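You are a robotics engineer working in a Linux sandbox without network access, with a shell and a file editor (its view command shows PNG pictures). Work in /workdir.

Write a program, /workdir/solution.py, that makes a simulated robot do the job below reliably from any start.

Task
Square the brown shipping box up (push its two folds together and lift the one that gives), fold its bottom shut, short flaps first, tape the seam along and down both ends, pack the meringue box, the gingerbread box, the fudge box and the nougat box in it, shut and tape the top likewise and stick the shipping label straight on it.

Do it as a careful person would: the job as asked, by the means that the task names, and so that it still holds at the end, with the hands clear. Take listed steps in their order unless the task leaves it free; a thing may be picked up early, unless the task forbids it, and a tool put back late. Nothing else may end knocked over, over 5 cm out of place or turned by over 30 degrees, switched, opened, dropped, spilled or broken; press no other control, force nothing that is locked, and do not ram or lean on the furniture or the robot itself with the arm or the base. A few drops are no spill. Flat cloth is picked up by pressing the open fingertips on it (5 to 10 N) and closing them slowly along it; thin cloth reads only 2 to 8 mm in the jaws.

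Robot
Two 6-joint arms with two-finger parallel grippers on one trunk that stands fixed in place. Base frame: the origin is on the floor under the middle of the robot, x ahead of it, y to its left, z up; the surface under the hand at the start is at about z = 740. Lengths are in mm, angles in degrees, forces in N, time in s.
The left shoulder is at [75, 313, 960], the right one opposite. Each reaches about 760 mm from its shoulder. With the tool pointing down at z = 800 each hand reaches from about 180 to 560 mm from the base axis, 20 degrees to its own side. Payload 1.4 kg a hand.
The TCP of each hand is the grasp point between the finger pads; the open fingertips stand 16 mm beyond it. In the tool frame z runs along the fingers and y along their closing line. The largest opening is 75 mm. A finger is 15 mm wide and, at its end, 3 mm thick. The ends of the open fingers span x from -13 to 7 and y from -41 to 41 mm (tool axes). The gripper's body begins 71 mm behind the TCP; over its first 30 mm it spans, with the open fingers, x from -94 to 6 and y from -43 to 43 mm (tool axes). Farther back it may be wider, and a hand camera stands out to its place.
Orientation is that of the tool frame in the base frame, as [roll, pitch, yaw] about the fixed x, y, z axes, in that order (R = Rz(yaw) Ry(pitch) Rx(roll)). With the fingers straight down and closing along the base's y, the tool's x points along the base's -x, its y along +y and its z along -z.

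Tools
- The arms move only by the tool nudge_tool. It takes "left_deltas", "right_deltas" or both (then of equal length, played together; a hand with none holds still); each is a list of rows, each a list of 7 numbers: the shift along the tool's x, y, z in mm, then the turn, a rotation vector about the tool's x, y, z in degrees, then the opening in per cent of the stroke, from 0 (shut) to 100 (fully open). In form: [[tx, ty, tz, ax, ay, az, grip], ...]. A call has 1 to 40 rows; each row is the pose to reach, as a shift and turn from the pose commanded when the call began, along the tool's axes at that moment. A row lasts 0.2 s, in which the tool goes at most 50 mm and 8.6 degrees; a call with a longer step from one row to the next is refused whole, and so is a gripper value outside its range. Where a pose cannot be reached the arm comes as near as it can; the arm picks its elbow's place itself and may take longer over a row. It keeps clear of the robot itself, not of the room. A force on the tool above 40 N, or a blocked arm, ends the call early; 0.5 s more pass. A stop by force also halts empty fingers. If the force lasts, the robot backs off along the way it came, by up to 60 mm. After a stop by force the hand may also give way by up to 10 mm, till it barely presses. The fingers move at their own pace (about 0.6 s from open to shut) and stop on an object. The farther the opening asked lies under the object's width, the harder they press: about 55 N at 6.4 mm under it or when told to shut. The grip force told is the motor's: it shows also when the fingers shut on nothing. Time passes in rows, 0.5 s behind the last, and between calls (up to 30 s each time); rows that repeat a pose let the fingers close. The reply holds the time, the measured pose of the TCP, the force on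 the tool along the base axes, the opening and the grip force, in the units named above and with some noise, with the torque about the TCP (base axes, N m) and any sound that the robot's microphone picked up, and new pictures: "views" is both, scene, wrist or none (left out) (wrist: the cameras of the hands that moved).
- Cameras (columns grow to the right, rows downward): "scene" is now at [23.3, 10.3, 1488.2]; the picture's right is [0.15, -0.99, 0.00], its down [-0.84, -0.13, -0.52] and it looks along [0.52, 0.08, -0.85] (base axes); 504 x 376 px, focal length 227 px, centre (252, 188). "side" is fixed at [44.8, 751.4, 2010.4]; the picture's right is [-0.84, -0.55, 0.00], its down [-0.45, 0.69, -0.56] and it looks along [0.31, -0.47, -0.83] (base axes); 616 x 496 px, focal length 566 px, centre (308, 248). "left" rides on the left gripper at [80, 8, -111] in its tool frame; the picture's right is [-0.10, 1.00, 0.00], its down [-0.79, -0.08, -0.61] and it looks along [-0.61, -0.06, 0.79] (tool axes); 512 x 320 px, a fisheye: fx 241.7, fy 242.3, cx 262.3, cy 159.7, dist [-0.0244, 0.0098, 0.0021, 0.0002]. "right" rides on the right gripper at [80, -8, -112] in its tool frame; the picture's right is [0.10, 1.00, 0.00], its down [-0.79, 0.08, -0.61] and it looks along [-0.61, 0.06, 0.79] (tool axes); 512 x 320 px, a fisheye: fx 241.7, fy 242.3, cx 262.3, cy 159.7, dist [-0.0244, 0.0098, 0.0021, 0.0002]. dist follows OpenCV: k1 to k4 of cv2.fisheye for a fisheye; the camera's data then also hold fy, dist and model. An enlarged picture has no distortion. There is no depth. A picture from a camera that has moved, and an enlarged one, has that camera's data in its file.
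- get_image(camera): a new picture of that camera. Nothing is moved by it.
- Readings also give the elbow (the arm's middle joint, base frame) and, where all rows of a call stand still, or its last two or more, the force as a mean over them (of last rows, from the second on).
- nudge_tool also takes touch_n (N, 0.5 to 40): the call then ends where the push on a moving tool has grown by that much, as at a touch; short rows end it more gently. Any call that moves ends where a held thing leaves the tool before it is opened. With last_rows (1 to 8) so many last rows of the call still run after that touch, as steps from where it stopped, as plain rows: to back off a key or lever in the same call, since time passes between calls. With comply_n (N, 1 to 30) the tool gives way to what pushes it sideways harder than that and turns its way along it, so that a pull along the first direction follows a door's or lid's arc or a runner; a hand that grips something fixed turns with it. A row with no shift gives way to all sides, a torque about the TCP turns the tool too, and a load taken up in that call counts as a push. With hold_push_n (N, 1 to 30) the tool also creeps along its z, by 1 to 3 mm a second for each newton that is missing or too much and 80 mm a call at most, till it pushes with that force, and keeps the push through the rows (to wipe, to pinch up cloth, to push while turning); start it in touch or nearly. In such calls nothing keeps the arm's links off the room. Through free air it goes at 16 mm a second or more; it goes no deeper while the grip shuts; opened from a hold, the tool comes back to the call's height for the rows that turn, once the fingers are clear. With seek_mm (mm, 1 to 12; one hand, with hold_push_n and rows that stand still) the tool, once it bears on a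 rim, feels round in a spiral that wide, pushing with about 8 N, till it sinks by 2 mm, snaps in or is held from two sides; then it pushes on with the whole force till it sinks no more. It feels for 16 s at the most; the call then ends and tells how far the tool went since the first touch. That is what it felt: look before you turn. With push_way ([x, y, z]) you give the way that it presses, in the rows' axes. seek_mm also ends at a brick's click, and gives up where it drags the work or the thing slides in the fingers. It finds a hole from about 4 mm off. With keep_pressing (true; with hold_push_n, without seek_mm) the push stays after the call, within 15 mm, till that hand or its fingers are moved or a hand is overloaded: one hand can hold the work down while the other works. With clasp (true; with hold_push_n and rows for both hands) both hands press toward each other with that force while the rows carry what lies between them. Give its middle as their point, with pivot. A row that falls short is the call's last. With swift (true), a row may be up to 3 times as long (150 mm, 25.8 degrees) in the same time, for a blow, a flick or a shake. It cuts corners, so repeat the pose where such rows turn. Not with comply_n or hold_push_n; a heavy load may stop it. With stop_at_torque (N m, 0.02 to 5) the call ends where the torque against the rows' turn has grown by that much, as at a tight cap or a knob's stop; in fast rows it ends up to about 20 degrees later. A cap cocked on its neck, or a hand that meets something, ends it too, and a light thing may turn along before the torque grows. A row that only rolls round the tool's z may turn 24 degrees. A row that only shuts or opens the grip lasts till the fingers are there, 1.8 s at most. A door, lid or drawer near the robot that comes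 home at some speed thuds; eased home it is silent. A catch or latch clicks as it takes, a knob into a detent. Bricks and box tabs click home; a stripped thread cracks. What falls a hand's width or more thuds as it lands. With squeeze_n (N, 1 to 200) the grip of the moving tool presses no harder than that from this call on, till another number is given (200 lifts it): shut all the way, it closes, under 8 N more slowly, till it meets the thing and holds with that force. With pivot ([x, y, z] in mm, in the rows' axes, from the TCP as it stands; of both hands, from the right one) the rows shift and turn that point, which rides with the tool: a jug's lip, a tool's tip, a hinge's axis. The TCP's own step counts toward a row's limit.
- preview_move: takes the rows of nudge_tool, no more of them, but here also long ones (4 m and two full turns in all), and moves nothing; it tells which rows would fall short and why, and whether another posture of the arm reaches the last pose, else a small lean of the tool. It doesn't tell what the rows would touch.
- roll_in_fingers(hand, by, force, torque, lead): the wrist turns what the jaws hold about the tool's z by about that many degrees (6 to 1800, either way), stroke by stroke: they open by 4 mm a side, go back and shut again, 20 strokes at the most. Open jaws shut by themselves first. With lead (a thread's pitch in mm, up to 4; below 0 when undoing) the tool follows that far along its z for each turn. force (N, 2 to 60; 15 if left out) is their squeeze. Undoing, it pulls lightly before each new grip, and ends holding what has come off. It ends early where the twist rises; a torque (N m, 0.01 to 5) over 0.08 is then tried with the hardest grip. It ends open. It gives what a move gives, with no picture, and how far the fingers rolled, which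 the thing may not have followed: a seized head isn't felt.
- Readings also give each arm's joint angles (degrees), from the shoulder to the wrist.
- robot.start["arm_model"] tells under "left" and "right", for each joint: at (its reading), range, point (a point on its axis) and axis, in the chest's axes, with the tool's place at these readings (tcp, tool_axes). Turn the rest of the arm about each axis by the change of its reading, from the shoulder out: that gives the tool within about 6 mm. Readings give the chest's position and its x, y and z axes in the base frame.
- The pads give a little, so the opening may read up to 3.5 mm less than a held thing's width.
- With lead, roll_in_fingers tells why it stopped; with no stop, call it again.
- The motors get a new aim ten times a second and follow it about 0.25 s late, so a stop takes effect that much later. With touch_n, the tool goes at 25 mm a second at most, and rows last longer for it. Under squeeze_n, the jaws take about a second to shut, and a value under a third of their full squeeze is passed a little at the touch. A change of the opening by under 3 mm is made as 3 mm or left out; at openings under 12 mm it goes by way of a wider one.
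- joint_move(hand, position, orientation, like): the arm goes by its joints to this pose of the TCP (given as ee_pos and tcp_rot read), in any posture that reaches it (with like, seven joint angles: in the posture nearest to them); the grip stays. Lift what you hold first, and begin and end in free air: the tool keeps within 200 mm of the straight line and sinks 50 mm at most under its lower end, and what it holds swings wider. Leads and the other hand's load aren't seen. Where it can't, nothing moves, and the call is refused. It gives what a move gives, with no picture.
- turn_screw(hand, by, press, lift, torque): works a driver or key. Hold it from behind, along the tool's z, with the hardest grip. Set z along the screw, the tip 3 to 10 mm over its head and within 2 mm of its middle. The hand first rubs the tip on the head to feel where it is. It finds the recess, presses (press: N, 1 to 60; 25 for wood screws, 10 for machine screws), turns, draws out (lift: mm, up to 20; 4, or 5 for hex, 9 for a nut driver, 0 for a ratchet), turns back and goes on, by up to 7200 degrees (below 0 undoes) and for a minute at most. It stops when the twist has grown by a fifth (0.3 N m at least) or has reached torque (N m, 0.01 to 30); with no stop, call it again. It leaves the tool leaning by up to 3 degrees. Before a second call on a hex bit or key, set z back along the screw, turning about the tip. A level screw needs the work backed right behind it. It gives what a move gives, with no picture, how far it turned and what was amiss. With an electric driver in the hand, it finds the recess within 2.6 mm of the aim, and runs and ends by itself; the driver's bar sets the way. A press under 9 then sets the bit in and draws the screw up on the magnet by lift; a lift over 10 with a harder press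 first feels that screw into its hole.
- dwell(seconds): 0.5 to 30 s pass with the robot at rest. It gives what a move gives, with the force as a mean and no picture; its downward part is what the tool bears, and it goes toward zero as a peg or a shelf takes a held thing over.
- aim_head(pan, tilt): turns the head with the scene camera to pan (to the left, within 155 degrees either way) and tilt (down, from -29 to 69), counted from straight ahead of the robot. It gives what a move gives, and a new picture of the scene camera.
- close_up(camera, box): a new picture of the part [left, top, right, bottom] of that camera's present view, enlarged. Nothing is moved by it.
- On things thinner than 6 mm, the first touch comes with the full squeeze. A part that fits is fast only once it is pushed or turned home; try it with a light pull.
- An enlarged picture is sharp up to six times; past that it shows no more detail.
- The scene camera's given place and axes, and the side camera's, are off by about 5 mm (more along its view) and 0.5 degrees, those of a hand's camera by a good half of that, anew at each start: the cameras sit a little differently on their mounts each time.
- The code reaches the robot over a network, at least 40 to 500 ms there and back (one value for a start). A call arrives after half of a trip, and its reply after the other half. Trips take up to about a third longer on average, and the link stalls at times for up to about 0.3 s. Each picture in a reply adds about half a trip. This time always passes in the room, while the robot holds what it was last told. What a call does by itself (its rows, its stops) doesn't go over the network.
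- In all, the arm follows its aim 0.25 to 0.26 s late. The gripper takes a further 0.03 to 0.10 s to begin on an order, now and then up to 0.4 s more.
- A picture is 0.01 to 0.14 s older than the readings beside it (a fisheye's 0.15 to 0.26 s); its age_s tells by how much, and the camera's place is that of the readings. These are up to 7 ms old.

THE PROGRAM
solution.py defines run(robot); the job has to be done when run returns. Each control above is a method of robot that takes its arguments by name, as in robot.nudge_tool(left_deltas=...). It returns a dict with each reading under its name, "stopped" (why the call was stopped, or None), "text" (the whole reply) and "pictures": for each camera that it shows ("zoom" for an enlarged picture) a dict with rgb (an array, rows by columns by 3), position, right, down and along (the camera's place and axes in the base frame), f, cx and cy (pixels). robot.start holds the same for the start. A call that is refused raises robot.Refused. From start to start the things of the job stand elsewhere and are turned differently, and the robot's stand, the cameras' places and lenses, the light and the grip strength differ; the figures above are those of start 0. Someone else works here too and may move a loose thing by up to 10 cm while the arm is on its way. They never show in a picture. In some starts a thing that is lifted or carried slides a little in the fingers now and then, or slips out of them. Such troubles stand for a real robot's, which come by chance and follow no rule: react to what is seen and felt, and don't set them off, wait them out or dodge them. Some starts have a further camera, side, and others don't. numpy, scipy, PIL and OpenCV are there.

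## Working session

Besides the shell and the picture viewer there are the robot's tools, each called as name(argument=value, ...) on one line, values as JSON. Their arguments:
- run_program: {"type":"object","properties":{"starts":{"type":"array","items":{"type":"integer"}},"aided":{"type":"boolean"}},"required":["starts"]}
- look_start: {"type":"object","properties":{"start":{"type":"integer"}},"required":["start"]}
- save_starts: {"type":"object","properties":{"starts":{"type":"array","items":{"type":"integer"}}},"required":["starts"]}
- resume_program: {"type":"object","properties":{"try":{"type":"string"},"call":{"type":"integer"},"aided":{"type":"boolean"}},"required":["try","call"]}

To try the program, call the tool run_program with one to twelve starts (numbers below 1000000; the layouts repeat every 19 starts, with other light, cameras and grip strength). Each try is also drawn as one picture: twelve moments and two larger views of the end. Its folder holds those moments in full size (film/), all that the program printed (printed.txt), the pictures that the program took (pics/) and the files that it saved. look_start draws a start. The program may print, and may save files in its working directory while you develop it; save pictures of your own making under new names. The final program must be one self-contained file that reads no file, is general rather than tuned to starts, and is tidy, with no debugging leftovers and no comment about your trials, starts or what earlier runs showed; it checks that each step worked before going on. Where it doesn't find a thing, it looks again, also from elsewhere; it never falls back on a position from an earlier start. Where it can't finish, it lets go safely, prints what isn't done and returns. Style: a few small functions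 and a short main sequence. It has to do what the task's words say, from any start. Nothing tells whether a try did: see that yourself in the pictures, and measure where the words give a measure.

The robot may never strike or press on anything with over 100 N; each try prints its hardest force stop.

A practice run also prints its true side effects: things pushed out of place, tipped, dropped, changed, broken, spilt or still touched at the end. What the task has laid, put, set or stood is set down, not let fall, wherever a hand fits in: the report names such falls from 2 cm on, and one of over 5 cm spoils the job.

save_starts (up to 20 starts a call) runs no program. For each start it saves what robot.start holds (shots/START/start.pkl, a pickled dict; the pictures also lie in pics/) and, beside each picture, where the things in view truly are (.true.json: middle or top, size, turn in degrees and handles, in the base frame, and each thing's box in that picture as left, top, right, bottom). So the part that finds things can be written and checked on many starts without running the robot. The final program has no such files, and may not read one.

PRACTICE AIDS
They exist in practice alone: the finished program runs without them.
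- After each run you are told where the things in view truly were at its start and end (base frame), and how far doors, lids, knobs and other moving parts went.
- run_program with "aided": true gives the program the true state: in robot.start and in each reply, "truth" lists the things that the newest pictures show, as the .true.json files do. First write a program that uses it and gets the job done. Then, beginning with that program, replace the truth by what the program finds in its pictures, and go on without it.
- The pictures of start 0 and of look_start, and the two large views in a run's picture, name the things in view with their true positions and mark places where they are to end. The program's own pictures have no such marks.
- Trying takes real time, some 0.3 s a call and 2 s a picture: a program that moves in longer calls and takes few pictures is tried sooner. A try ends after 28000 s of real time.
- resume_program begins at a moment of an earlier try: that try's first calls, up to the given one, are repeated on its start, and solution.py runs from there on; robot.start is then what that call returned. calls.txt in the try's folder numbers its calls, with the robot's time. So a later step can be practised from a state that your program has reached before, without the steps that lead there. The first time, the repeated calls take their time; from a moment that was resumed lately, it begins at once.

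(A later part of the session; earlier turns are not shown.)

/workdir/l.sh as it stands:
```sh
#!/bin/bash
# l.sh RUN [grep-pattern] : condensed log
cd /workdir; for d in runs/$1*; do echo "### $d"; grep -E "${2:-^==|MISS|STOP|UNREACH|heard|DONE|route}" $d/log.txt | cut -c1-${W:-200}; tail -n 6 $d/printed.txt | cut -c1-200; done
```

```bash
cd /workdir && cat src/j_pack.py src/k_label.py; ./l.sh 098 '^==|MISS|STOP|UNREACH|DONE' | cut -c1-150 | awk '/^###/{print; next} /^==/{printf "%s:%s(%s) ", $2, $4, $NF; next} {print "\n   " $0}' | head -150
```

```text
# ---------------------------------------------------------------- packing

# Each hand packs two things side by side in the half of the box that is farther from it.
BERTHS = (("left", 29), ("left", -29), ("right", 29), ("right", -29))
FLOOR = 2 * CARD - LID                                # the height of the box's floor in its seat


def take_sweet(rig, name, side):
    """Pick a sweet box up by its long sides, with the hand slanting along it."""
    (length, width, height), _ = SWEETS[name]

    def grasp(pitch, lean=0, end=0):
        return turn(Z, end) @ hand((length / 2 - 34, 0, max(height - 19, 12 + abs(lean) / 5)), 0, pitch, lean=lean)

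    def trouble(way):
        poses = [shift(z=z) @ rig.places[name] @ grasp(*way) for z in (0, 90)]
        return rig.trouble(side, poses, rig.around(name), width + 24) + abs(way[1]) / 3

    way = easiest([(pitch, lean, end) for pitch in (57, 63, 51, 70, 45, 78, 39, 86)
                   for lean in (0, 10, -10, 20, -20) for end in (0, 180)], trouble)
    rig.grip({side: width + 24})
    rig.travel({side: shift(z=90) @ rig.places[name] @ grasp(*way)})
    T = confirm(rig, name, side) @ grasp(*way)
    rig.move({side: shift(z=32) @ T})
    rig.settle(side)
    rig.move({side: T}, 50)
    rig.settle(side)
    rig.grip({side: 0}, squeeze=22)
    rig.rest()
    dev(rig, "grip %.1f" % rig.opening(side))
    check(abs(rig.opening(side) - width) < 6, f"the fingers missed the {name}")
    rig.arms[side].hold(name, grasp(way[0]), [(x, 0, height / 2, 30) for x in (-28, 0, 28)])
    del rig.rooms[name]
    rig.move({side: shift(z=90) @ T}, 100)


def stow(rig, name, seat, side, row):
    """Set a held sweet box down in its berth; the slanting hand only just fits in."""
    (length, width, _), _ = SWEETS[name]
    base, arm = seat @ turn(Z, -90 * WAYS[side]), rig.arms[side]
    pitch = np.clip(-np.degrees(np.arcsin(arm.grasp[2, 2])), 53, 63)
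    ends = at(hand((0, 0, 0), 0, pitch) @ inv(arm.grasp), [(-length / 2, 0, 0), (length / 2, 0, 0)])

    def pose(height, back=0, slant=0):
        T = base @ hand((68 - 1.1 * (pitch - 57) - back, row, height - ends[:, 2].min()), 0, pitch)
        return turn(np.cross(T[:3, 3] - arm.pivots[0], Z) * (1, 1, 0) / 450, slant, T[:3, 3]) @ T

    slant = easiest((0, 5, 10, 15, 20), lambda slant: arm.strain(pose(BRIM + 20, 20, slant)))
    way = [pose(BRIM + 20, 20, slant), pose(BRIM - 45, 4, slant / 3), pose(BRIM - 110), pose(FLOOR + 12)]
    rig.travel({side: way[0]})
    confirm(rig, BOX)
    for T in way:
        rig.move({side: T}, 60)
        rig.settle(side)
        dev(rig, "in")
    rig.move({side: pose(FLOOR - 2)}, 25)
    rig.rest()
    high = rig.pose(side)[2, 3] - pose(FLOOR)[2, 3]
    dev(rig, "down! %.1f" % high)
    check(abs(rig.opening(side) - width) < 6 and high < 15, f"the {name} didn't get down to the box's floor")
    rig.grip({side: width + 9})
    arm.hold()
    rig.move({side: way[2::-1]}, 80)


def pack(rig, name):
    seat, _ = bring_box(rig, FOLDING, SHUT, OPEN)
    side = next((side for side in HANDS if rig.arms[side].thing == name), None)
    if not side:
        y = find(rig, name)[1, 3]
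        side = max(rig.berths, key=lambda berth: WAYS[berth[0]] * y)[0]
        take_sweet(rig, name, side)
    berth = next(berth for berth in rig.berths if berth[0] == side)
    stow(rig, name, seat, *berth)
    rig.berths.remove(berth)
    rig.park()

# ---------------------------------------------------------------- the label

def take_label(rig, spot):
    """Pinch the label's free end at a slant, in a grasp that also suits its spot, and peel it off the feeder."""
    def way(grasp):
        places = (-40, 35), (-35, -8), (0, -8), (0, 0), (3, 25), (10, 55), (-20, 100)
        return [label @ shift(x, 0, z) @ grasp for x, z in places]

    label = find(rig, LABEL)
    grasps = [hand((-41, 0, 12.5), 0, 30, roll) @ turn(Y, veer) for veer in (0, -15, 15, -30, 30) for roll in (-90, 90)]
    grasp = easiest(grasps, lambda grasp: rig.trouble("left", way(grasp) + [spot @ grasp], rig.around(LABEL, BOX), 42))
    above, before, under, on, *peeling = way(grasp)
    rig.grip({"left": 42})
    rig.travel({"left": above})
    rig.move({"left": before}, 80)
    confirm(rig, LABEL)
    rig.settle("left")
    rig.move({"left": under}, 30)
    rig.settle("left")
    rig.grip({"left": 14})
    rig.move({"left": on}, 30)
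    rig.settle("left")
    rig.grip({"left": 0})
    dev(rig, "pinch! %.1f" % rig.opening("left"), label[:3, 3], 110)
    rig.arms["left"].hold(LABEL, grasp, [(x, 0, 0, 38) for x in (-19, 19)])
    rig.move({"left": peeling}, 30)
    rig.park()
    if label_shows(rig, label, 25)[1] > 0.75:
        rig.arms["left"].hold()
        raise Miss("the label stayed on the feeder")


def label_shows(rig, guess, spread):
    """Where a label lies near a guess, and how well its edges show."""
    T, fit = locate(Edges(rig.look(guess[:3, 3], 110)), SHAPES[LABEL].lines, guess, (spread, spread, 0, 0, 0, 20))
    log("label", (inv(guess) @ T)[:3, 3], round(apart(T, guess)[1], 1), round(fit, 2))
    return T, fit


def lay_label(rig, label):
    """Lay the held label down, far end first, and press it on with the right hand's tips."""
    def held(x, z):
        return label @ shift(x, 0, z) @ grasp

    def dab(x):
        T = label @ hand((x, 0, 0), *way)
        rig.ease({"right": [rig.goal("right"), shift(z=max(T[2, 3] + 16 - rig.goal("right")[2, 3], 0)) @ rig.goal("right")]})
        rig.move({"right": shift(z=14) @ T}, 80)
        rig.settle("right")
        rig.move({"right": T}, 30)
        rig.reach({"right": T}, {"right": -10 * Z})
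        dev(rig, "dab", None, 110)

    def trouble(way):
        T = label @ hand((5, 0, 0), *way)
        return right.strain(T) + max(25 - spacing(right.balls(right.solve(T)[0]), left.balls(left.goal)[:-2]), 0)

    left, right = (rig.arms[side] for side in HANDS)
    grasp = left.grasp
    rig.grip({"right": 0})
    rig.travel({"left": held(22, 100)})
    confirm(rig, BOX)
    for x, z in ((22, 62), (19, 50), (10, 30), (3, 12), (0, 2)):
        rig.move({"left": held(x, z)}, 30)
        rig.settle("left")
    dev(rig, "laid!", None, 130)
    way = easiest([(toward, pitch, roll) for roll in (0, 40, -40) for pitch in (60, 54) for toward in (60, 90, 120, 150)], trouble)
    rig.travel({"right": label @ hand((38, 0, 60), *way)})
    dab(38)
    dab(5)
    rig.grip({"left": 13})
    left.hold()
    rig.move({"left": [held(-35, 4), held(-50, 70)]}, 30)
    rig.park("left")
    dab(-38)
    rig.ease({"right": [rig.goal("right"), shift(z=40) @ rig.goal("right")]})
    rig.park()


def stick_label(rig):
    """Stick the label on the left half of the top, along the seam."""
    middle_of_half = shift(SHORT / 2, 0, LID) @ turn(Z, -90)
    if rig.arms["left"].thing != LABEL:
        take_label(rig, rig.places[BOX] @ middle_of_half)
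    lay_label(rig, find_box(rig, SHUT, SHUT)[0] @ middle_of_half)
    aimed = find_box(rig, SHUT, SHUT)[0] @ middle_of_half
    label, fit = label_shows(rig, aimed, 25)
    check(fit > 0.6 and apart(label, aimed)[1] < 8, "the label doesn't lie straight on the box")
### runs/098_start0
0:call(18:35) 1:call(18:35) 2:call(18:35) 3:call(18:35) 4:call(18:40) 5:call(18:41) 6:call(18:43) 
   UNREACH 1 right travel [38.  53.2 13.5 87.7 99.8 19.3] 3.994788129661373
7:call(18:47) 
   MISS tape the tape doesn't take

   STOP stopped in row 4 (left hand): the held thing left the tool; the commanded pose is now the measured one [] [(array([46.9, 18.8, 92.9, 38.7, 95.1, 

   MISS tape stopped in row 4 (left hand): the held thing left the tool; the commanded pose is now the measured one

   UNREACH 1 right 6 [ 7.6 51.4 13.  34.6 28.6  1.1]

   UNREACH 2 right 13 [ 7.6 50.4 13.  35.6 28.6  1.1]

   STOP None ['right hand out of reach, approached as far as the arm can: row 1 (row 1: the arm is stretched; short by 27.0 mm and 7.0 degrees)'] [(array

   MISS tape an arm can't get there
None:call(18:51) 
   UNREACH 1 right 3 [ 7.4 50.9 18.9 37.8 29.7 -0.7]

   UNREACH 2 right 3 [ 7.4 50.9 18.9 37.8 29.7 -0.7]

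   UNREACH 3 right 3 [ 7.4 50.9 18.9 37.8 29.7 -0.7]

   UNREACH 20 right 95 [ 7.5 43.6 13.  51.6 30.1 -0.6]
8:call(18:51) 
   Stopped, because an arm can't get there. Not done: tape the bottom; put the tape gun back; turn the box over; pack the meringue box; pack the gingerbr
### runs/098_start10
0:call(18:34) 1:call(18:35) 2:call(18:35) 3:call(18:35) 4:call(18:39) 5:call(18:41) 6:call(18:43) 7:call(18:47) 
   MISS tape the tape doesn't take

   UNREACH 1 right 3 [ 5.8 48.4 20.5 26.8 26.2  6.8]

   UNREACH 2 right 10 [ 5.8 51.5 12.2 32.  26.2  6.8]
8:call(18:59) 9:call(19:02) 10:call(19:04) 
   MISS pack the fingers missed the meringue box
11:call(19:07) 
   MISS pack the gingerbread box didn't get down to the box's floor

   UNREACH 1 left travel [ -19.1   -2.4  111.4   93.1   73.8 -151.5] 0

   UNREACH 2 left 0 [ -19.    -2.5  112.2   86.6   73.6 -118.9]

   UNREACH 3 left 0 [ -18.8   -2.7  113.    86.2   73.5 -120.8]

   MISS pack the fingers missed the flap

   UNREACH 20 left 0 [ -16.8   -2.8  124.5   79.5   72.9 -117.1]

   UNREACH 40 left 0 [   1.2   19.5   95.1   87.4   79.7 -127.6]

   MISS pack the fingers missed the flap
None:call(19:12) 
   UNREACH 1 left 0 [   1.3   18.3  100.7   88.7   80.  -116.4]

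   UNREACH 2 left 0 [   1.3   17.6   98.8   91.2   80.  -116.4]

   UNREACH 3 left 0 [   1.3   17.1   96.8   93.7   80.  -116.4]

   Stopped, because the fingers missed the flap. Not done: pack the gingerbread box; pack the fudge box; pack the nougat box; fold the top's short flaps;
### runs/098_start13
0:call(18:34) 1:call(18:35) 2:call(18:35) 3:call(18:36) 4:call(18:42) 5:call(18:44) 6:call(18:46) 7:call(18:49) 
   MISS tape the tape doesn't take

   STOP None ["left hand out of reach, approached as far as the arm can: row 1 (row 1: the arm can't take that pose from this posture; short by 0.0 mm an

   MISS tape an arm can't get there

   MISS tape the tape doesn't take
None:call(18:58) 8:call(18:59) 
   Stopped, because the tape doesn't take. Not done: tape the bottom; put the tape gun back; turn the box over; pack the meringue box; pack the gingerbre
### runs/098_start14
0:call(18:34) 1:call(18:35) 2:call(18:35) 3:call(18:35) 4:call(18:39) 5:call(18:41) 6:call(18:43) 7:call(18:47) 8:call(18:57) 9:call(19:00) 10:call(19:02) 11:call(19:05) 12:call(19:07) 13:call(19:08) 14:call(19:11) 15:call(19:13) 16:call(19:17) 17:call(19:29) ### runs/098_start17
0:call(18:35) 1:call(18:35) 2:call(18:35) 3:call(18:35) 4:call(18:41) 5:call(18:42) 
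   MISS fold_short the short flaps don't stay in
6:call(18:46) 7:call(18:49) 
   MISS tape the tape doesn't take

   STOP None ["left hand out of reach, approached as far as the arm can: row 1 (row 1: the arm can't take that pose from this posture; short by 0.0 mm an

   MISS tape an arm can't get there

   UNREACH 1 right 8 [ 5.  50.6 12.4 33.5 29.5  4.8]

   UNREACH 2 right 16 [ 5.  49.7 12.4 34.5 29.5  4.8]
8:call(19:04) 9:call(19:07) 
   MISS turn_over the box can't be made out

   MISS turn_over the box can't be made out

   MISS turn_over the box can't be made out
None:call(19:09) 
   Stopped, because the box can't be made out. Not done: turn the box over; pack the meringue box; pack the gingerbread box; pack the fudge box; pack the
### runs/098_start2
0:call(18:35) 1:call(18:36) 2:call(18:36) 3:call(18:36) 
   MISS square_up the box slides from under the left hand
4:call(18:45) 5:call(18:47) 6:call(18:47) 
   UNREACH 1 right travel [ 38.7  53.2  15.   88.7 100.8  16.4] 3.90812460157224
7:call(18:51) 8:call(19:03) 9:call(19:07) 10:call(19:09) 11:call(19:12) 12:call(19:14) 13:call(19:15) 14:call(19:18) 15:call(19:20) ### runs/098_start4
0:call(18:35) 1:call(18:35) 2:call(18:35) 3:call(18:35) 4:call(18:40) 5:call(18:42) 6:call(18:44) 7:call(18:47) 8:call(18:56) 9:call(18:59) 10:call(19:01) 11:call(19:04) 12:call(19:06) 13:call(19:07) 14:call(19:09) 15:call(19:11) 
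   MISS fold_long the far long flap doesn't stay in
16:call(19:17) 17:call(19:35) ### runs/098_start5
0:call(18:35) 1:call(18:36) 2:call(18:37) 3:call(18:38) 4:call(18:43) 5:call(18:45) 6:call(18:47) 
   UNREACH 1 right travel [ 38.4  54.1  13.   86.3 101.8  19.6] 6.607511251352037
7:call(18:50) 
   MISS tape the tape doesn't take

   STOP stopped in row 4 (left hand): the held thing left the tool; the commanded pose is now the measured one [] [(array([43.7, 13.8, 99.4, 37.4, 98.4, 

   MISS tape stopped in row 4 (left hand): the held thing left the tool; the commanded pose is now the measured one

   UNREACH 1 right 7 [ 4.9 51.  13.  33.9 33.7  1.1]

   UNREACH 2 right 14 [ 4.9 50.  13.  34.9 33.7  1.1]

   MISS tape the roller has left its track
None:call(19:04) 
   UNREACH 1 left 5 [22.5 59.2 12.9 95.1 64.4 -7.6]

   UNREACH 2 left 11 [22.5 58.1 12.9 96.2 64.4 -7.6]

   UNREACH 3 left 17 [22.5 57.1 12.9 97.2 64.4 -7.6]
8:call(19:05) 
   Stopped, because the roller has left its track. Not done: tape the bottom; put the tape gun back; turn the box over; pack the meringue box; pack the g
### runs/098_start6
0:call(18:35) 1:call(18:36) 2:call(18:36) 3:call(18:36) 4:call(18:41) 5:call(18:42) 6:call(18:44) 7:call(18:48) 
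   STOP None ["right hand out of reach, approached as far as the arm can: row 16 (row 16: the arm can't take that pose from this posture; short by 13.0 m

   MISS tape an arm can't get there

   UNREACH 1 right 5 [ 42.3  -3.3  12.3  25.2  74.5 -14.6]

   UNREACH 2 right 16 [ 42.3  -3.2  12.3  25.1  74.5 -14.6]

   UNREACH 3 right 28 [ 42.3  -3.2  12.3  25.1  74.5 -14.6]
8:call(19:04) 9:call(19:07) 
   MISS turn_over the box can't be made out

   MISS turn_over the box can't be made out

   MISS turn_over the box can't be made out
None:call(19:09) 
   Stopped, because the box can't be made out. Not done: turn the box over; pack the meringue box; pack the gingerbread box; pack the fudge box; pack the
### runs/098_start7
0:call(18:35) 1:call(18:36) 2:call(18:36) 3:call(18:36) 
   UNREACH 1 right 2 [33.4 71.4 23.2 74.  73.  34.8]
4:call(18:42) 5:call(18:43) 
   MISS fold_short the short flaps don't stay in
6:call(18:47) 
   UNREACH 1 right travel [ 38.7  56.2  13.1  92.5 101.4  21.3] 29.671950396606206
```

```bash
cd /workdir && for s in 0 5 13 17 10; do echo "#### $s"; awk '/^== 7/{p=1} /MISS/{if(p){print; exit}} p' runs/098_start$s/log.txt | cut -c1-230; done
```

```text
#### 0
== 7 tape call 240 t=481 18:47
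search (44, 88, 52, 88) [444.3 -10.  871. ] 69.2 0.55 0.89 (44, 88, 52, 88):1.55 (90, 90, 90, 90):1.46
flaps (45, 88, 39, 88) [443.5  -9.2 871. ] 69.7 0.59
easiest 0 -5 0.0
found tape gun [ 467.7 -208.3  769. ] -7.4 0.62 0.88
easiest 0  0.0
confirm tape gun [-1.8 -0.5] 0.74 [-1.8 -0.3] 0.73
route right 6 (0, 28) 9.00790141993815 79.89835804314887
see gun right [ 1.8  2.8 -2.2] [ 0.   2.7 -1.3] 0.8
see gun right [3.5 0.7 1.7] [-0.  -0.2  1.6] 0.82
see gun left [-1.3 -2.1 -1.4] [-0.  -0.8  1.8] 0.8
see gun right [-3.2  3.9  0.1] [-0.   0.4  1.3] 0.79
confirm shipping box [ 0.1 -2. ] 0.58 [ 0.1 -2.2] 0.58
   gun [ 647.   -86.4 1170.3] [594.3 -64.  946. ] box [443.5  -9.2 871. ] [{'centre': [664.0, -95.0, 1083.0], 'yaw': 153.0, 'tilt': 91, 'handles': [[656.0, -93.0, 1178.0]]}]
#321 shut! 3.1 | bbf=41 bw=92 fbf=57 ftf=5 lbf=89 lw=88 rbf=88 | in [448.0, -9.0, 920.0] -30.0 | tips [350.9  -2.  926.6] [ 645.9  -74.8 1122.4] | F [-5  1 23] [-16  -1 -10]
[-148.  -68.   97.] [-148.4    0.4  -68.1] trim [0. 0. 0.] 0 0 L [88.3 36.3  6.8] [ 4.  1. 17.] [-16.  -7.  -4.]
   gun [ 639.7  -82.8 1078.7] [582.5 -61.1 855.4] box [443.5  -9.2 871. ] [{'centre': [656.0, -95.0, 989.0], 'yaw': 160.0, 'tilt': 90, 'handles': [[651.0, -93.0, 1084.0]]}]
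#326 before! | bbf=41 bw=92 fbf=61 ftf=9 lbf=91 lw=88 rbf=88 | in [443.0, -19.0, 921.0] -30.0 | tips [348.1 -12.5 930.3] [ 637.7  -71.5 1030.8] | F [-4  1 17] [17  1 -4]
[-126.  -68.   97.    2.    0.] [-120.1    2.1  -68.1] trim [ 0.  -0.4 -0.1] 0 0 L [88.  36.8  7. ] [ 3. -0. 16.] [-16.  -5.  -5.]
[-126.  -68.   97.    4.    0.] [-113.2   -1.2  -66.7] trim [-0.  -0.2 -0.2] 0 0 L [88.2 37.1  7. ] [ 4. -0. 16.] [-11.  -3.  -5.]
[-126.  -68.   97.    6.    0.] [-111.4   -1.8  -66.4] trim [-0.   0.  -0.3] 0 0 L [88.3 37.4  7. ] [ 4.  0. 16.] [-11.  -3.  -5.]
[-126.  -68.   97.    9.    0.] [-100.6   -2.3  -69.2] trim [ 0.   0.5 -0.1] 0 0 L [87.  38.3  5.4] [ 2.  1. 16.] [-15.  -4.  -4.]
[-112.3  -57.    97.     9.     0. ] [-96.5  -1.7 -57.2] trim [ 0.   0.5 -0.1] 0 0 L [87.  38.3  4.7] [ 2.  1. 16.] [-19.  -5.  -6.]
[-112.3  -46.    97.     9.     0. ] [-95.9   0.  -50.9] trim [-0.   0.8  0. ] 0 0 L [87.  38.4  4.7] [ 2.  1. 15.] [ -8.   0. -11.]
[-112.3  -35.    97.     9.     0. ] [-95.2   0.2 -40.1] trim [0.  1.  0.6] 0 0 L [86.6 38.6  4.9] [ 3.  1. 16.] [ -7.   0. -10.]
[-112.3  -24.    97.     9.     0. ] [-95.8  -0.7 -26.5] trim [0.  1.2 1.2] 0 0 L [86.8 38.9  4.9] [ 3.  1. 16.] [ -6.   1. -10.]
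[-112.3  -13.    97.     9.     0. ] [-95.5  -0.8 -13.8] trim [0.  1.4 1.5] 0 0 L [86.8 38.9  4.9] [ 3.  1. 15.] [-7. -0. -9.]
   gun [ 600.3  -63.1 1130.3] [533.3 -41.6 909.7] box [443.5  -9.2 871. ] [{'centre': [616.0, -77.0, 1040.0], 'yaw': 167.0, 'tilt': 89, 'handles': [[612.0, -74.0, 1135.0]]}]
#336 wall1! | bbf=41 bw=88 fbf=63 ftf=13 lbf=93 lw=92 rbf=89 | in [439.0, -6.0, 920.0] -21.0 | tips [348.6 -15.4 928.4] [ 596.1  -51.5 1082.6] | F [-3  0 15] [ 7 -2 -9]
MISS tape the tape doesn't take
#### 5
== 7 tape call 307 t=626 18:50
search (44, 88, 52, 88) [440.9 -14.4 871. ] 63.9 0.45 0.84 (44, 88, 52, 88):1.45 (90, 90, 90, 90):1.39
flaps (42, 88, 36, 88) [441. -14. 871.] 63.6 0.51
easiest 0 -5 0.0
found tape gun [ 346.3 -344.1  769. ] 2.5 0.77 0.79
easiest 0  0.0
confirm tape gun [ 2.3 -6.4] 0.81 [ 2.3 -6.4] 0.81
see gun right [-7.5  1.1  0.3] [-0.   0.6 -3.4] 0.79
see gun right [0.5 1.4 0.1] [-0.   0.2 -2.1] 0.83
see gun left [ 0.1 -0.3  0.2] [ 0.  -0.7 -2.4] 0.79
see gun right [-4.8  3.  -1.7] [-0.   0.  -3.1] 0.79
route right 7 (0, 21) 77.36127626759027 19.01825207581257
confirm shipping box [1.  0.4] 0.5 [1.  0.8] 0.5
   gun [ 634.6 -111.8 1172.1] [585.3 -83.7 947.6] box [441. -14. 871.] [{'centre': [654.0, -114.0, 1080.0], 'yaw': 152.0, 'tilt': 90, 'handles': [[646.0, -110.0, 1175.0]]}]
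#382 shut! -4.3 | bbf=39 bw=91 fbf=69 ftf=7 lbf=89 lw=89 rbf=88 | in [454.0, -2.0, 916.0] -30.0 | tips [352.1   7.2 919.2] [ 634.1 -101.5 1122.6] | F [-2  2 25] [-11  -2  -7]
[-148.  -68.   97.] [-149.5   -1.   -69.1] trim [0. 0. 0.] 0 0 L [87.3 37.6 -4.7] [ 5. -1. 21.] [-5. -3. -3.]
   gun [ 629.3 -106.8 1077.8] [575.3 -79.5 854.4] box [441. -14. 871.] [{'centre': [648.0, -109.0, 985.0], 'yaw': 159.0, 'tilt': 89, 'handles': [[643.0, -106.0, 1080.0]]}]
#388 before! | bbf=39 bw=91 fbf=74 ftf=17 lbf=92 lw=89 rbf=89 | in [445.0, -17.0, 914.0] -30.0 | tips [346.   -8.9 918.8] [ 627.8  -96.7 1028.4] | F [-4  4 21] [ 6  1 -3]
[-126.  -68.   97.    2.    0.] [-120.    -0.6  -72.8] trim [0.  2.2 5.2] 0 0 L [87.  37.7 -5.3] [ 5. -0. 21.] [-6. -5. -8.]
[-126.  -68.   97.    4.    0.] [-118.9   -1.8  -71.2] trim [0.  2.6 5.4] 0 0 L [87.  37.7 -5.3] [ 5. -1. 21.] [-9. -4. -8.]
[-126.  -68.   97.    6.    0.] [-112.4   -1.3  -69.5] trim [0.  2.7 5.3] 0 0 L [87.3 38.4 -5.9] [ 4.  0. 19.] [-10.  -5.  -8.]
[-126.  -68.   97.    9.    0.] [-110.6   -1.7  -69.2] trim [-0.   2.9  5.2] 0 0 L [87.5 39.1 -5.9] [ 5. -1. 20.] [-12.  -4.  -7.]
[-122.3  -57.    97.     9.     0. ] [-108.    -0.1  -61.5] trim [-0.   2.9  5.2] 0 0 L [87.5 39.1 -5.9] [ 4. -1. 21.] [-9. -1. -9.]
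[-122.3  -46.    97.     9.     0. ] [-108.5   -0.4  -48.4] trim [0.  2.9 5.2] 0 0 L [87.5 39.1 -5.9] [ 6. -0. 21.] [ -8.   0. -10.]
[-122.3  -35.    97.     9.     0. ] [-108.5   -0.4  -37.7] trim [0.  2.9 5.2] 0 0 L [87.5 39.2 -5.9] [ 5. -0. 20.] [ -7.   0. -12.]
[-122.3  -24.    97.     9.     0. ] [-108.5   -0.5  -25.3] trim [0.  3.  5.2] 0 0 L [87.3 38.5 -5.9] [ 5. -0. 21.] [ -6.   0. -10.]
[-122.3  -13.    97.     9.     0. ] [-108.3   -0.3  -14. ] trim [0.  3.  5.2] 0 0 L [87.3 38.5 -5.8] [ 5. -1. 21.] [ -6.   0. -11.]
   gun [ 603.9  -91.8 1129.5] [538.1 -61.9 909.5] box [441. -14. 871.] [{'centre': [621.0, -96.0, 1036.0], 'yaw': 161.0, 'tilt': 89, 'handles': [[619.0, -93.0, 1131.0]]}]
#401 wall1! | bbf=37 bw=88 fbf=75 ftf=18 lbf=93 lw=92 rbf=89 | in [445.0, -18.0, 914.0] -29.0 | tips [345.6  -9.8 917.7] [ 599.7  -81.  1080.3] | F [-4  3 21] [  6  -3 -11]
MISS tape the tape doesn't take
#### 13
== 7 tape call 313 t=609 18:49
search (44, 88, 52, 88) [438.4 -16.8 871. ] 64.1 0.49 0.79 (44, 88, 52, 88):1.49 (90, 90, 90, 90):1.39
flaps (42, 88, 39, 88) [438.3 -16.8 871. ] 63.9 0.54
easiest 0 -5 0.0
found tape gun [ 294.  -316.7  769. ] -1.5 0.78 0.82
easiest 0  0.0
confirm tape gun [-8.5 -1.1] 0.79 [-8.6 -1. ] 0.8
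see gun right [ 2.7  0.3 -3.3] [-0.   0.9 -3.1] 0.8
see gun right [ 0.8 -1.8 -0.1] [ 0.   0.4 -3.2] 0.8
see gun left [-1.1  1.1  0.7] [-0.  -0.7  2.1] 0.79
see gun right [-1.  -3.1 -0.8] [-0.   0.6 -2.2] 0.78
route right 7 (0, 21) 79.89243567877409 19.00176386234739
confirm shipping box [1.7 0.8] 0.48 [1.7 0.9] 0.48
   gun [ 632.4 -111.4 1172.5] [581.9 -83.  948.4] box [438.3 -16.8 871. ] [{'centre': [643.0, -120.0, 1085.0], 'yaw': 150.0, 'tilt': 90, 'handles': [[636.0, -117.0, 1180.0]]}]
#389 shut! -21.0 | bbf=40 bw=90 fbf=39 ftf=3 lbf=123 lw=90 rbf=86 | in [452.0, 15.0, 916.0] -36.0 | tips [345.3  16.4 902.5] [ 632.1 -100.7 1126.9] | F [-1 -2 20] [-11  -2  -7]
[-148.  -68.   97.] [-150.9   -1.6  -68.7] trim [0. 0. 0.] 0 0 L [ 97.3  15.3 -21.1] [ 5. -1. 21.] [-1.  0.  0.]
   gun [ 627.2 -108.8 1078.6] [574.5 -81.9 854.8] box [438.3 -16.8 871. ] [{'centre': [638.0, -118.0, 991.0], 'yaw': 156.0, 'tilt': 90, 'handles': [[632.0, -114.0, 1086.0]]}]
#394 before! | bbf=40 bw=90 fbf=40 ftf=6 lbf=124 lw=90 rbf=86 | in [450.0, 12.0, 916.0] -36.0 | tips [344.2  12.3 902.4] [ 626.5  -98.6 1032.8] | F [-4  3 21] [1 0 0]
[-126.  -68.   97.    2.    0.] [-113.3   -2.   -70.5] trim [0.  2.3 4.9] 0 0 L [ 97.2  16.3 -21.7] [ 6. -0. 21.] [-7. -4. -7.]
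[-126.  -68.   97.    4.    0.] [-112.1   -1.8  -70.6] trim [0.  2.8 5.3] 0 0 L [ 97.4  16.6 -22.1] [ 5. -1. 21.] [-9. -4. -7.]
[-126.  -68.   97.    6.    0.] [-107.2   -1.6  -69.3] trim [-0.   2.9  5.2] 0 0 L [ 97.8  17.6 -22. ] [ 5. -1. 21.] [-12.  -4.  -8.]
[-126.  -68.   97.    9.    0.] [-104.9   -1.4  -67.8] trim [-0.   3.1  5.1] 0 0 L [ 97.9  17.9 -22. ] [ 5. -1. 22.] [-14.  -3.  -5.]
[-116.6  -57.    97.     9.     0. ] [-102.     1.3  -57.1] trim [-0.   3.1  5.1] 0 0 L [ 97.9  18.  -22. ] [ 5. -1. 21.] [-18.  -5.  -6.]
[-116.6  -46.    97.     9.     0. ] [-102.4    1.6  -47.7] trim [0.  2.9 5.1] 0 0 L [ 98.   18.3 -22. ] [ 4. -1. 22.] [ -8.   1. -11.]
[-116.6  -35.    97.     9.     0. ] [-102.3    2.2  -37. ] trim [0.  2.7 5.2] 0 0 L [ 98.   18.3 -22. ] [ 5. -1. 20.] [ -8.   1. -10.]
[-116.6  -24.    97.     9.     0. ] [-102.5    1.8  -26.6] trim [0.  2.3 5.3] 0 0 L [ 98.   18.3 -22. ] [ 6. -0. 21.] [ -7.   3. -10.]
[-116.6  -13.    97.     9.     0. ] [-102.3    0.7  -14.3] trim [0.  2.1 5.5] 0 0 L [ 98.1  18.6 -22. ] [ 6.  0. 21.] [ -7.   2. -12.]
   gun [ 595.6  -93.3 1129. ] [529.8 -62.5 909.2] box [438.3 -16.8 871. ] [{'centre': [605.0, -103.0, 1039.0], 'yaw': 159.0, 'tilt': 89, 'handles': [[602.0, -101.0, 1134.0]]}]
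#407 wall1! | bbf=40 bw=88 fbf=42 ftf=8 lbf=124 lw=92 rbf=89 | in [448.0, 9.0, 916.0] -36.0 | tips [342.    9.7 901.5] [ 592.1  -82.  1083.6] | F [-5  2 21] [  5  -4 -12]
MISS tape the tape doesn't take
#### 17
== 7 tape call 266 t=628 18:49
search (44, 88, 52, 88) [439.9 -25.2 871. ] 66.4 0.52 0.79 (44, 88, 52, 88):1.52 (90, 90, 90, 90):1.35
flaps (48, 88, 51, 88) [439.6 -25.6 871. ] 66.1 0.5
easiest 2 -15 1.8
found tape gun [ 487.1 -311.7  769. ] -8.1 0.75 0.83
easiest 0  0.0
confirm tape gun [ 2.9 -3.2] 0.81 [ 2.9 -3.1] 0.81
see gun right [-8.9  1.9 -4.5] [ 0.  -0.1 -3.7] 0.79
see gun right [-2.4  0.9 -2.3] [ 0.   0.4 -4.4] 0.83
see gun left [-2.4  5.9 -0.2] [ 0.  -0.6 -4.9] 0.77
see gun right [ 3.  -0.6 -0.9] [-0.   0.8 -3.7] 0.77
confirm shipping box [ 3.8 -0.2] 0.46 [ 3.9 -0.4] 0.46
   gun [ 637.9 -113.6 1173.2] [586.3 -86.9 949.1] box [439.6 -25.6 871. ] [{'centre': [645.0, -113.0, 1080.0], 'yaw': 148.0, 'tilt': 91, 'handles': [[638.0, -112.0, 1175.0]]}]
#344 shut! -5.4 | bbf=90 bw=91 fbf=90 lbf=90 lw=89 rbf=90 | in [443.0, -12.0, 916.0] -24.0 | tips [360.7   5.6 918.1] [ 637.5 -103.3 1131.5] | F [-2  1 23] [-13   0  -7]
[-148.  -68.   97.] [-147.6    1.   -67.1] trim [0. 0. 0.] 0 0 L [82.2  3.7 -3.5] [ 5. -1. 21.] [ 3.  2. -2.]
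   gun [ 631.2 -111.5 1079.4] [574.1 -86.3 856.4] box [439.6 -25.6 871. ] [{'centre': [636.0, -111.0, 987.0], 'yaw': 156.0, 'tilt': 90, 'handles': [[631.0, -109.0, 1082.0]]}]
#350 before! | bbf=90 bw=91 fbf=90 lbf=90 lw=89 rbf=90 rw=89 | in [443.0, -12.0, 916.0] -24.0 | tips [363.    4.4 920. ] [ 629.9 -101.5 1037.6] | F [-4  3 21] [-4 -1 -2]
[-126.  -68.   97.    2.    0.] [-122.9   -2.1  -70.2] trim [0.  2.1 4.1] 0 0 L [82.3  3.6 -4.2] [ 5. -1. 21.] [-13.  -6.  -5.]
[-126.  -68.   97.    4.    0.] [-122.3   -2.1  -69.2] trim [-0.   2.6  4.3] 0 0 L [82.3  3.6 -4.2] [ 5.  0. 22.] [-16.  -6.  -6.]
[-126.  -68.   97.    6.    0.] [-120.8   -1.8  -69.5] trim [-0.   3.   4.6] 0 0 L [82.3  3.6 -4.2] [ 6. -1. 21.] [-13.  -5.  -6.]
[-126.  -68.   97.    9.    0.] [-118.1   -2.5  -68.7] trim [-0.   3.5  4.8] 0 0 L [82.3  3.6 -4.2] [ 6. -1. 22.] [-16.  -5.  -6.]
[-129.8  -57.    97.     9.     0. ] [-117.3   -0.1  -60.2] trim [-0.   3.5  4.8] 0 0 L [82.3  3.6 -4.2] [ 4. -0. 20.] [ -6.  -2. -11.]
[-129.8  -46.    97.     9.     0. ] [-117.2    0.9  -49. ] trim [0.  3.4 4.9] 0 0 L [82.3  3.6 -4.2] [ 6. -1. 22.] [ -5.  -1. -10.]
[-129.8  -35.    97.     9.     0. ] [-118.     1.7  -37.4] trim [0.  3.3 5. ] 0 0 L [82.3  3.6 -4.2] [ 4. -1. 22.] [ -7.  -2. -11.]
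[-129.8  -24.    97.     9.     0. ] [-118.1    1.6  -24.4] trim [0.  3.  5.2] 0 0 L [82.7  3.5 -4.3] [ 6. -1. 21.] [ -6.  -1. -10.]
[-129.8  -13.    97.     9.     0. ] [-117.7    1.2  -14. ] trim [0.  2.8 5.1] 0 0 L [82.7  3.5 -4.3] [ 5. -2. 22.] [ -7.  -1. -10.]
   gun [ 614.9 -102.3 1129. ] [546.7 -74.4 909.5] box [439.6 -25.6 871. ] [{'centre': [620.0, -106.0, 1034.0], 'yaw': 159.0, 'tilt': 89, 'handles': [[618.0, -104.0, 1129.0]]}]
#363 wall1! | bbf=90 bw=91 fbf=90 lbf=90 lw=89 rbf=90 | in [443.0, -12.0, 916.0] -24.0 | tips [362.6   4.7 919.2] [ 611.4  -91.7 1087.5] | F [-4  3 22] [  7  -2 -10]
MISS tape the tape doesn't take
#### 10
== 7 tape call 240 t=475 18:47
search (44, 88, 52, 88) [437.4  -6.1 871. ] 68.8 0.5 0.88 (44, 88, 52, 88):1.50 (90, 90, 90, 90):1.41
flaps (36, 88, 51, 88) [435.8  -7.6 871. ] 68.0 0.56
easiest 0 -5 0.0
found tape gun [ 342.5 -278.5  769. ] -3.8 0.72 0.84
easiest 0  0.0
confirm tape gun [ 0.2 -2.9] 0.83 [ 0.1 -3. ] 0.83
see gun right [-6.  -0.1  0.5] [-0.   0.8 -3.4] 0.79
see gun right [-2.7  4.   0. ] [-0.   0.4 -3.1] 0.83
see gun left [1.  2.7 0.5] [ 0.  -0.7 -1.6] 0.78
see gun right [-3.1  6.2 -1.9] [ 0.   0.3 -2.9] 0.79
confirm shipping box [ 3.5 -0. ] 0.51 [3.4 0.2] 0.5
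   gun [ 636.9  -91.  1169.9] [584.1 -67.7 945.7] box [435.8  -7.6 871. ] [{'centre': [644.0, -95.0, 1074.0], 'yaw': 155.0, 'tilt': 90, 'handles': [[635.0, -92.0, 1169.0]]}]
#315 shut! -1.8 | bbf=82 bw=91 fbf=80 lbf=89 lw=89 rbf=89 | in [442.0, 4.0, 916.0] -23.0 | tips [355.   13.1 921.7] [ 635.2  -81.4 1122.2] | F [-2 -1 25] [-13   0  -8]
[-148.  -68.   97.] [-148.3    0.4  -68.4] trim [0. 0. 0.] 0 0 L [79.  13.2  1.5] [ 8. -1. 20.] [10.  6. -5.]
   gun [ 630.7  -86.8 1078.1] [573.  -63.6 855.1] box [435.8  -7.6 871. ] [{'centre': [637.0, -93.0, 981.0], 'yaw': 162.0, 'tilt': 90, 'handles': [[631.0, -90.0, 1076.0]]}]
#322 before! | bbf=82 bw=91 fbf=81 lbf=89 lw=89 rbf=89 rw=89 | in [441.0, 3.0, 916.0] -23.0 | tips [357.6   9.8 925. ] [ 628.1  -77.4 1030.4] | F [-7  4 20] [-11  -2  -5]
[-126.  -68.   97.    2.    0.] [-122.4   -1.5  -71.8] trim [0.  2.3 4.7] 0 0 L [79.  13.3  1.5] [ 7. -1. 20.] [-9. -5. -6.]
[-126.  -68.   97.    4.    0.] [-121.6   -2.8  -67.6] trim [-0.   2.8  4.8] 0 0 L [79.  13.3  1.5] [ 8. -1. 20.] [-13.  -6.  -6.]
[-126.  -68.   97.    6.    0.] [-119.9   -2.3  -67.3] trim [-0.   3.3  4.8] 0 0 L [79.  13.3  1.5] [ 7. -1. 21.] [-12.  -5.  -7.]
[-126.  -68.   97.    9.    0.] [-117.4   -2.5  -67.3] trim [-0.   3.6  4.8] 0 0 L [79.4 13.1  1.4] [ 8. -2. 22.] [-16.  -5.  -5.]
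[-129.1  -57.    97.     9.     0. ] [-116.8    0.9  -61.3] trim [-0.   3.6  4.8] 0 0 L [79.1 13.6  1.9] [ 7. -1. 22.] [-5. -1. -9.]
[-129.1  -46.    97.     9.     0. ] [-117.4    1.   -51. ] trim [0.  3.5 4.9] 0 0 L [79.1 13.6  1.9] [ 7. -1. 21.] [ -6.  -1. -10.]
[-129.1  -35.    97.     9.     0. ] [-117.3    1.3  -36.4] trim [0.  3.2 5. ] 0 0 L [79.1 13.6  1.9] [ 8. -1. 21.] [ -7.  -1. -10.]
[-129.1  -24.    97.     9.     0. ] [-117.8    1.6  -26.1] trim [0.  3.1 5.2] 0 0 L [79.1 13.6  1.9] [ 7. -1. 20.] [ -7.  -1. -10.]
[-129.1  -13.    97.     9.     0. ] [-118.4    1.2  -12.6] trim [0.  2.9 5.3] 0 0 L [79.1 13.6  1.9] [ 8. -1. 20.] [ -6.  -1. -10.]
   gun [ 613.3  -79.1 1130.5] [545.  -53.1 910.9] box [435.8  -7.6 871. ] [{'centre': [618.0, -86.0, 1032.0], 'yaw': 162.0, 'tilt': 89, 'handles': [[615.0, -84.0, 1127.0]]}]
#335 wall1! | bbf=82 bw=91 fbf=81 lbf=89 lw=89 rbf=89 | in [441.0, 3.0, 916.0] -23.0 | tips [357.4   9.5 925.4] [ 608.3  -68.9 1083.1] | F [-7  4 20] [  6  -1 -10]
MISS tape the tape doesn't take
```

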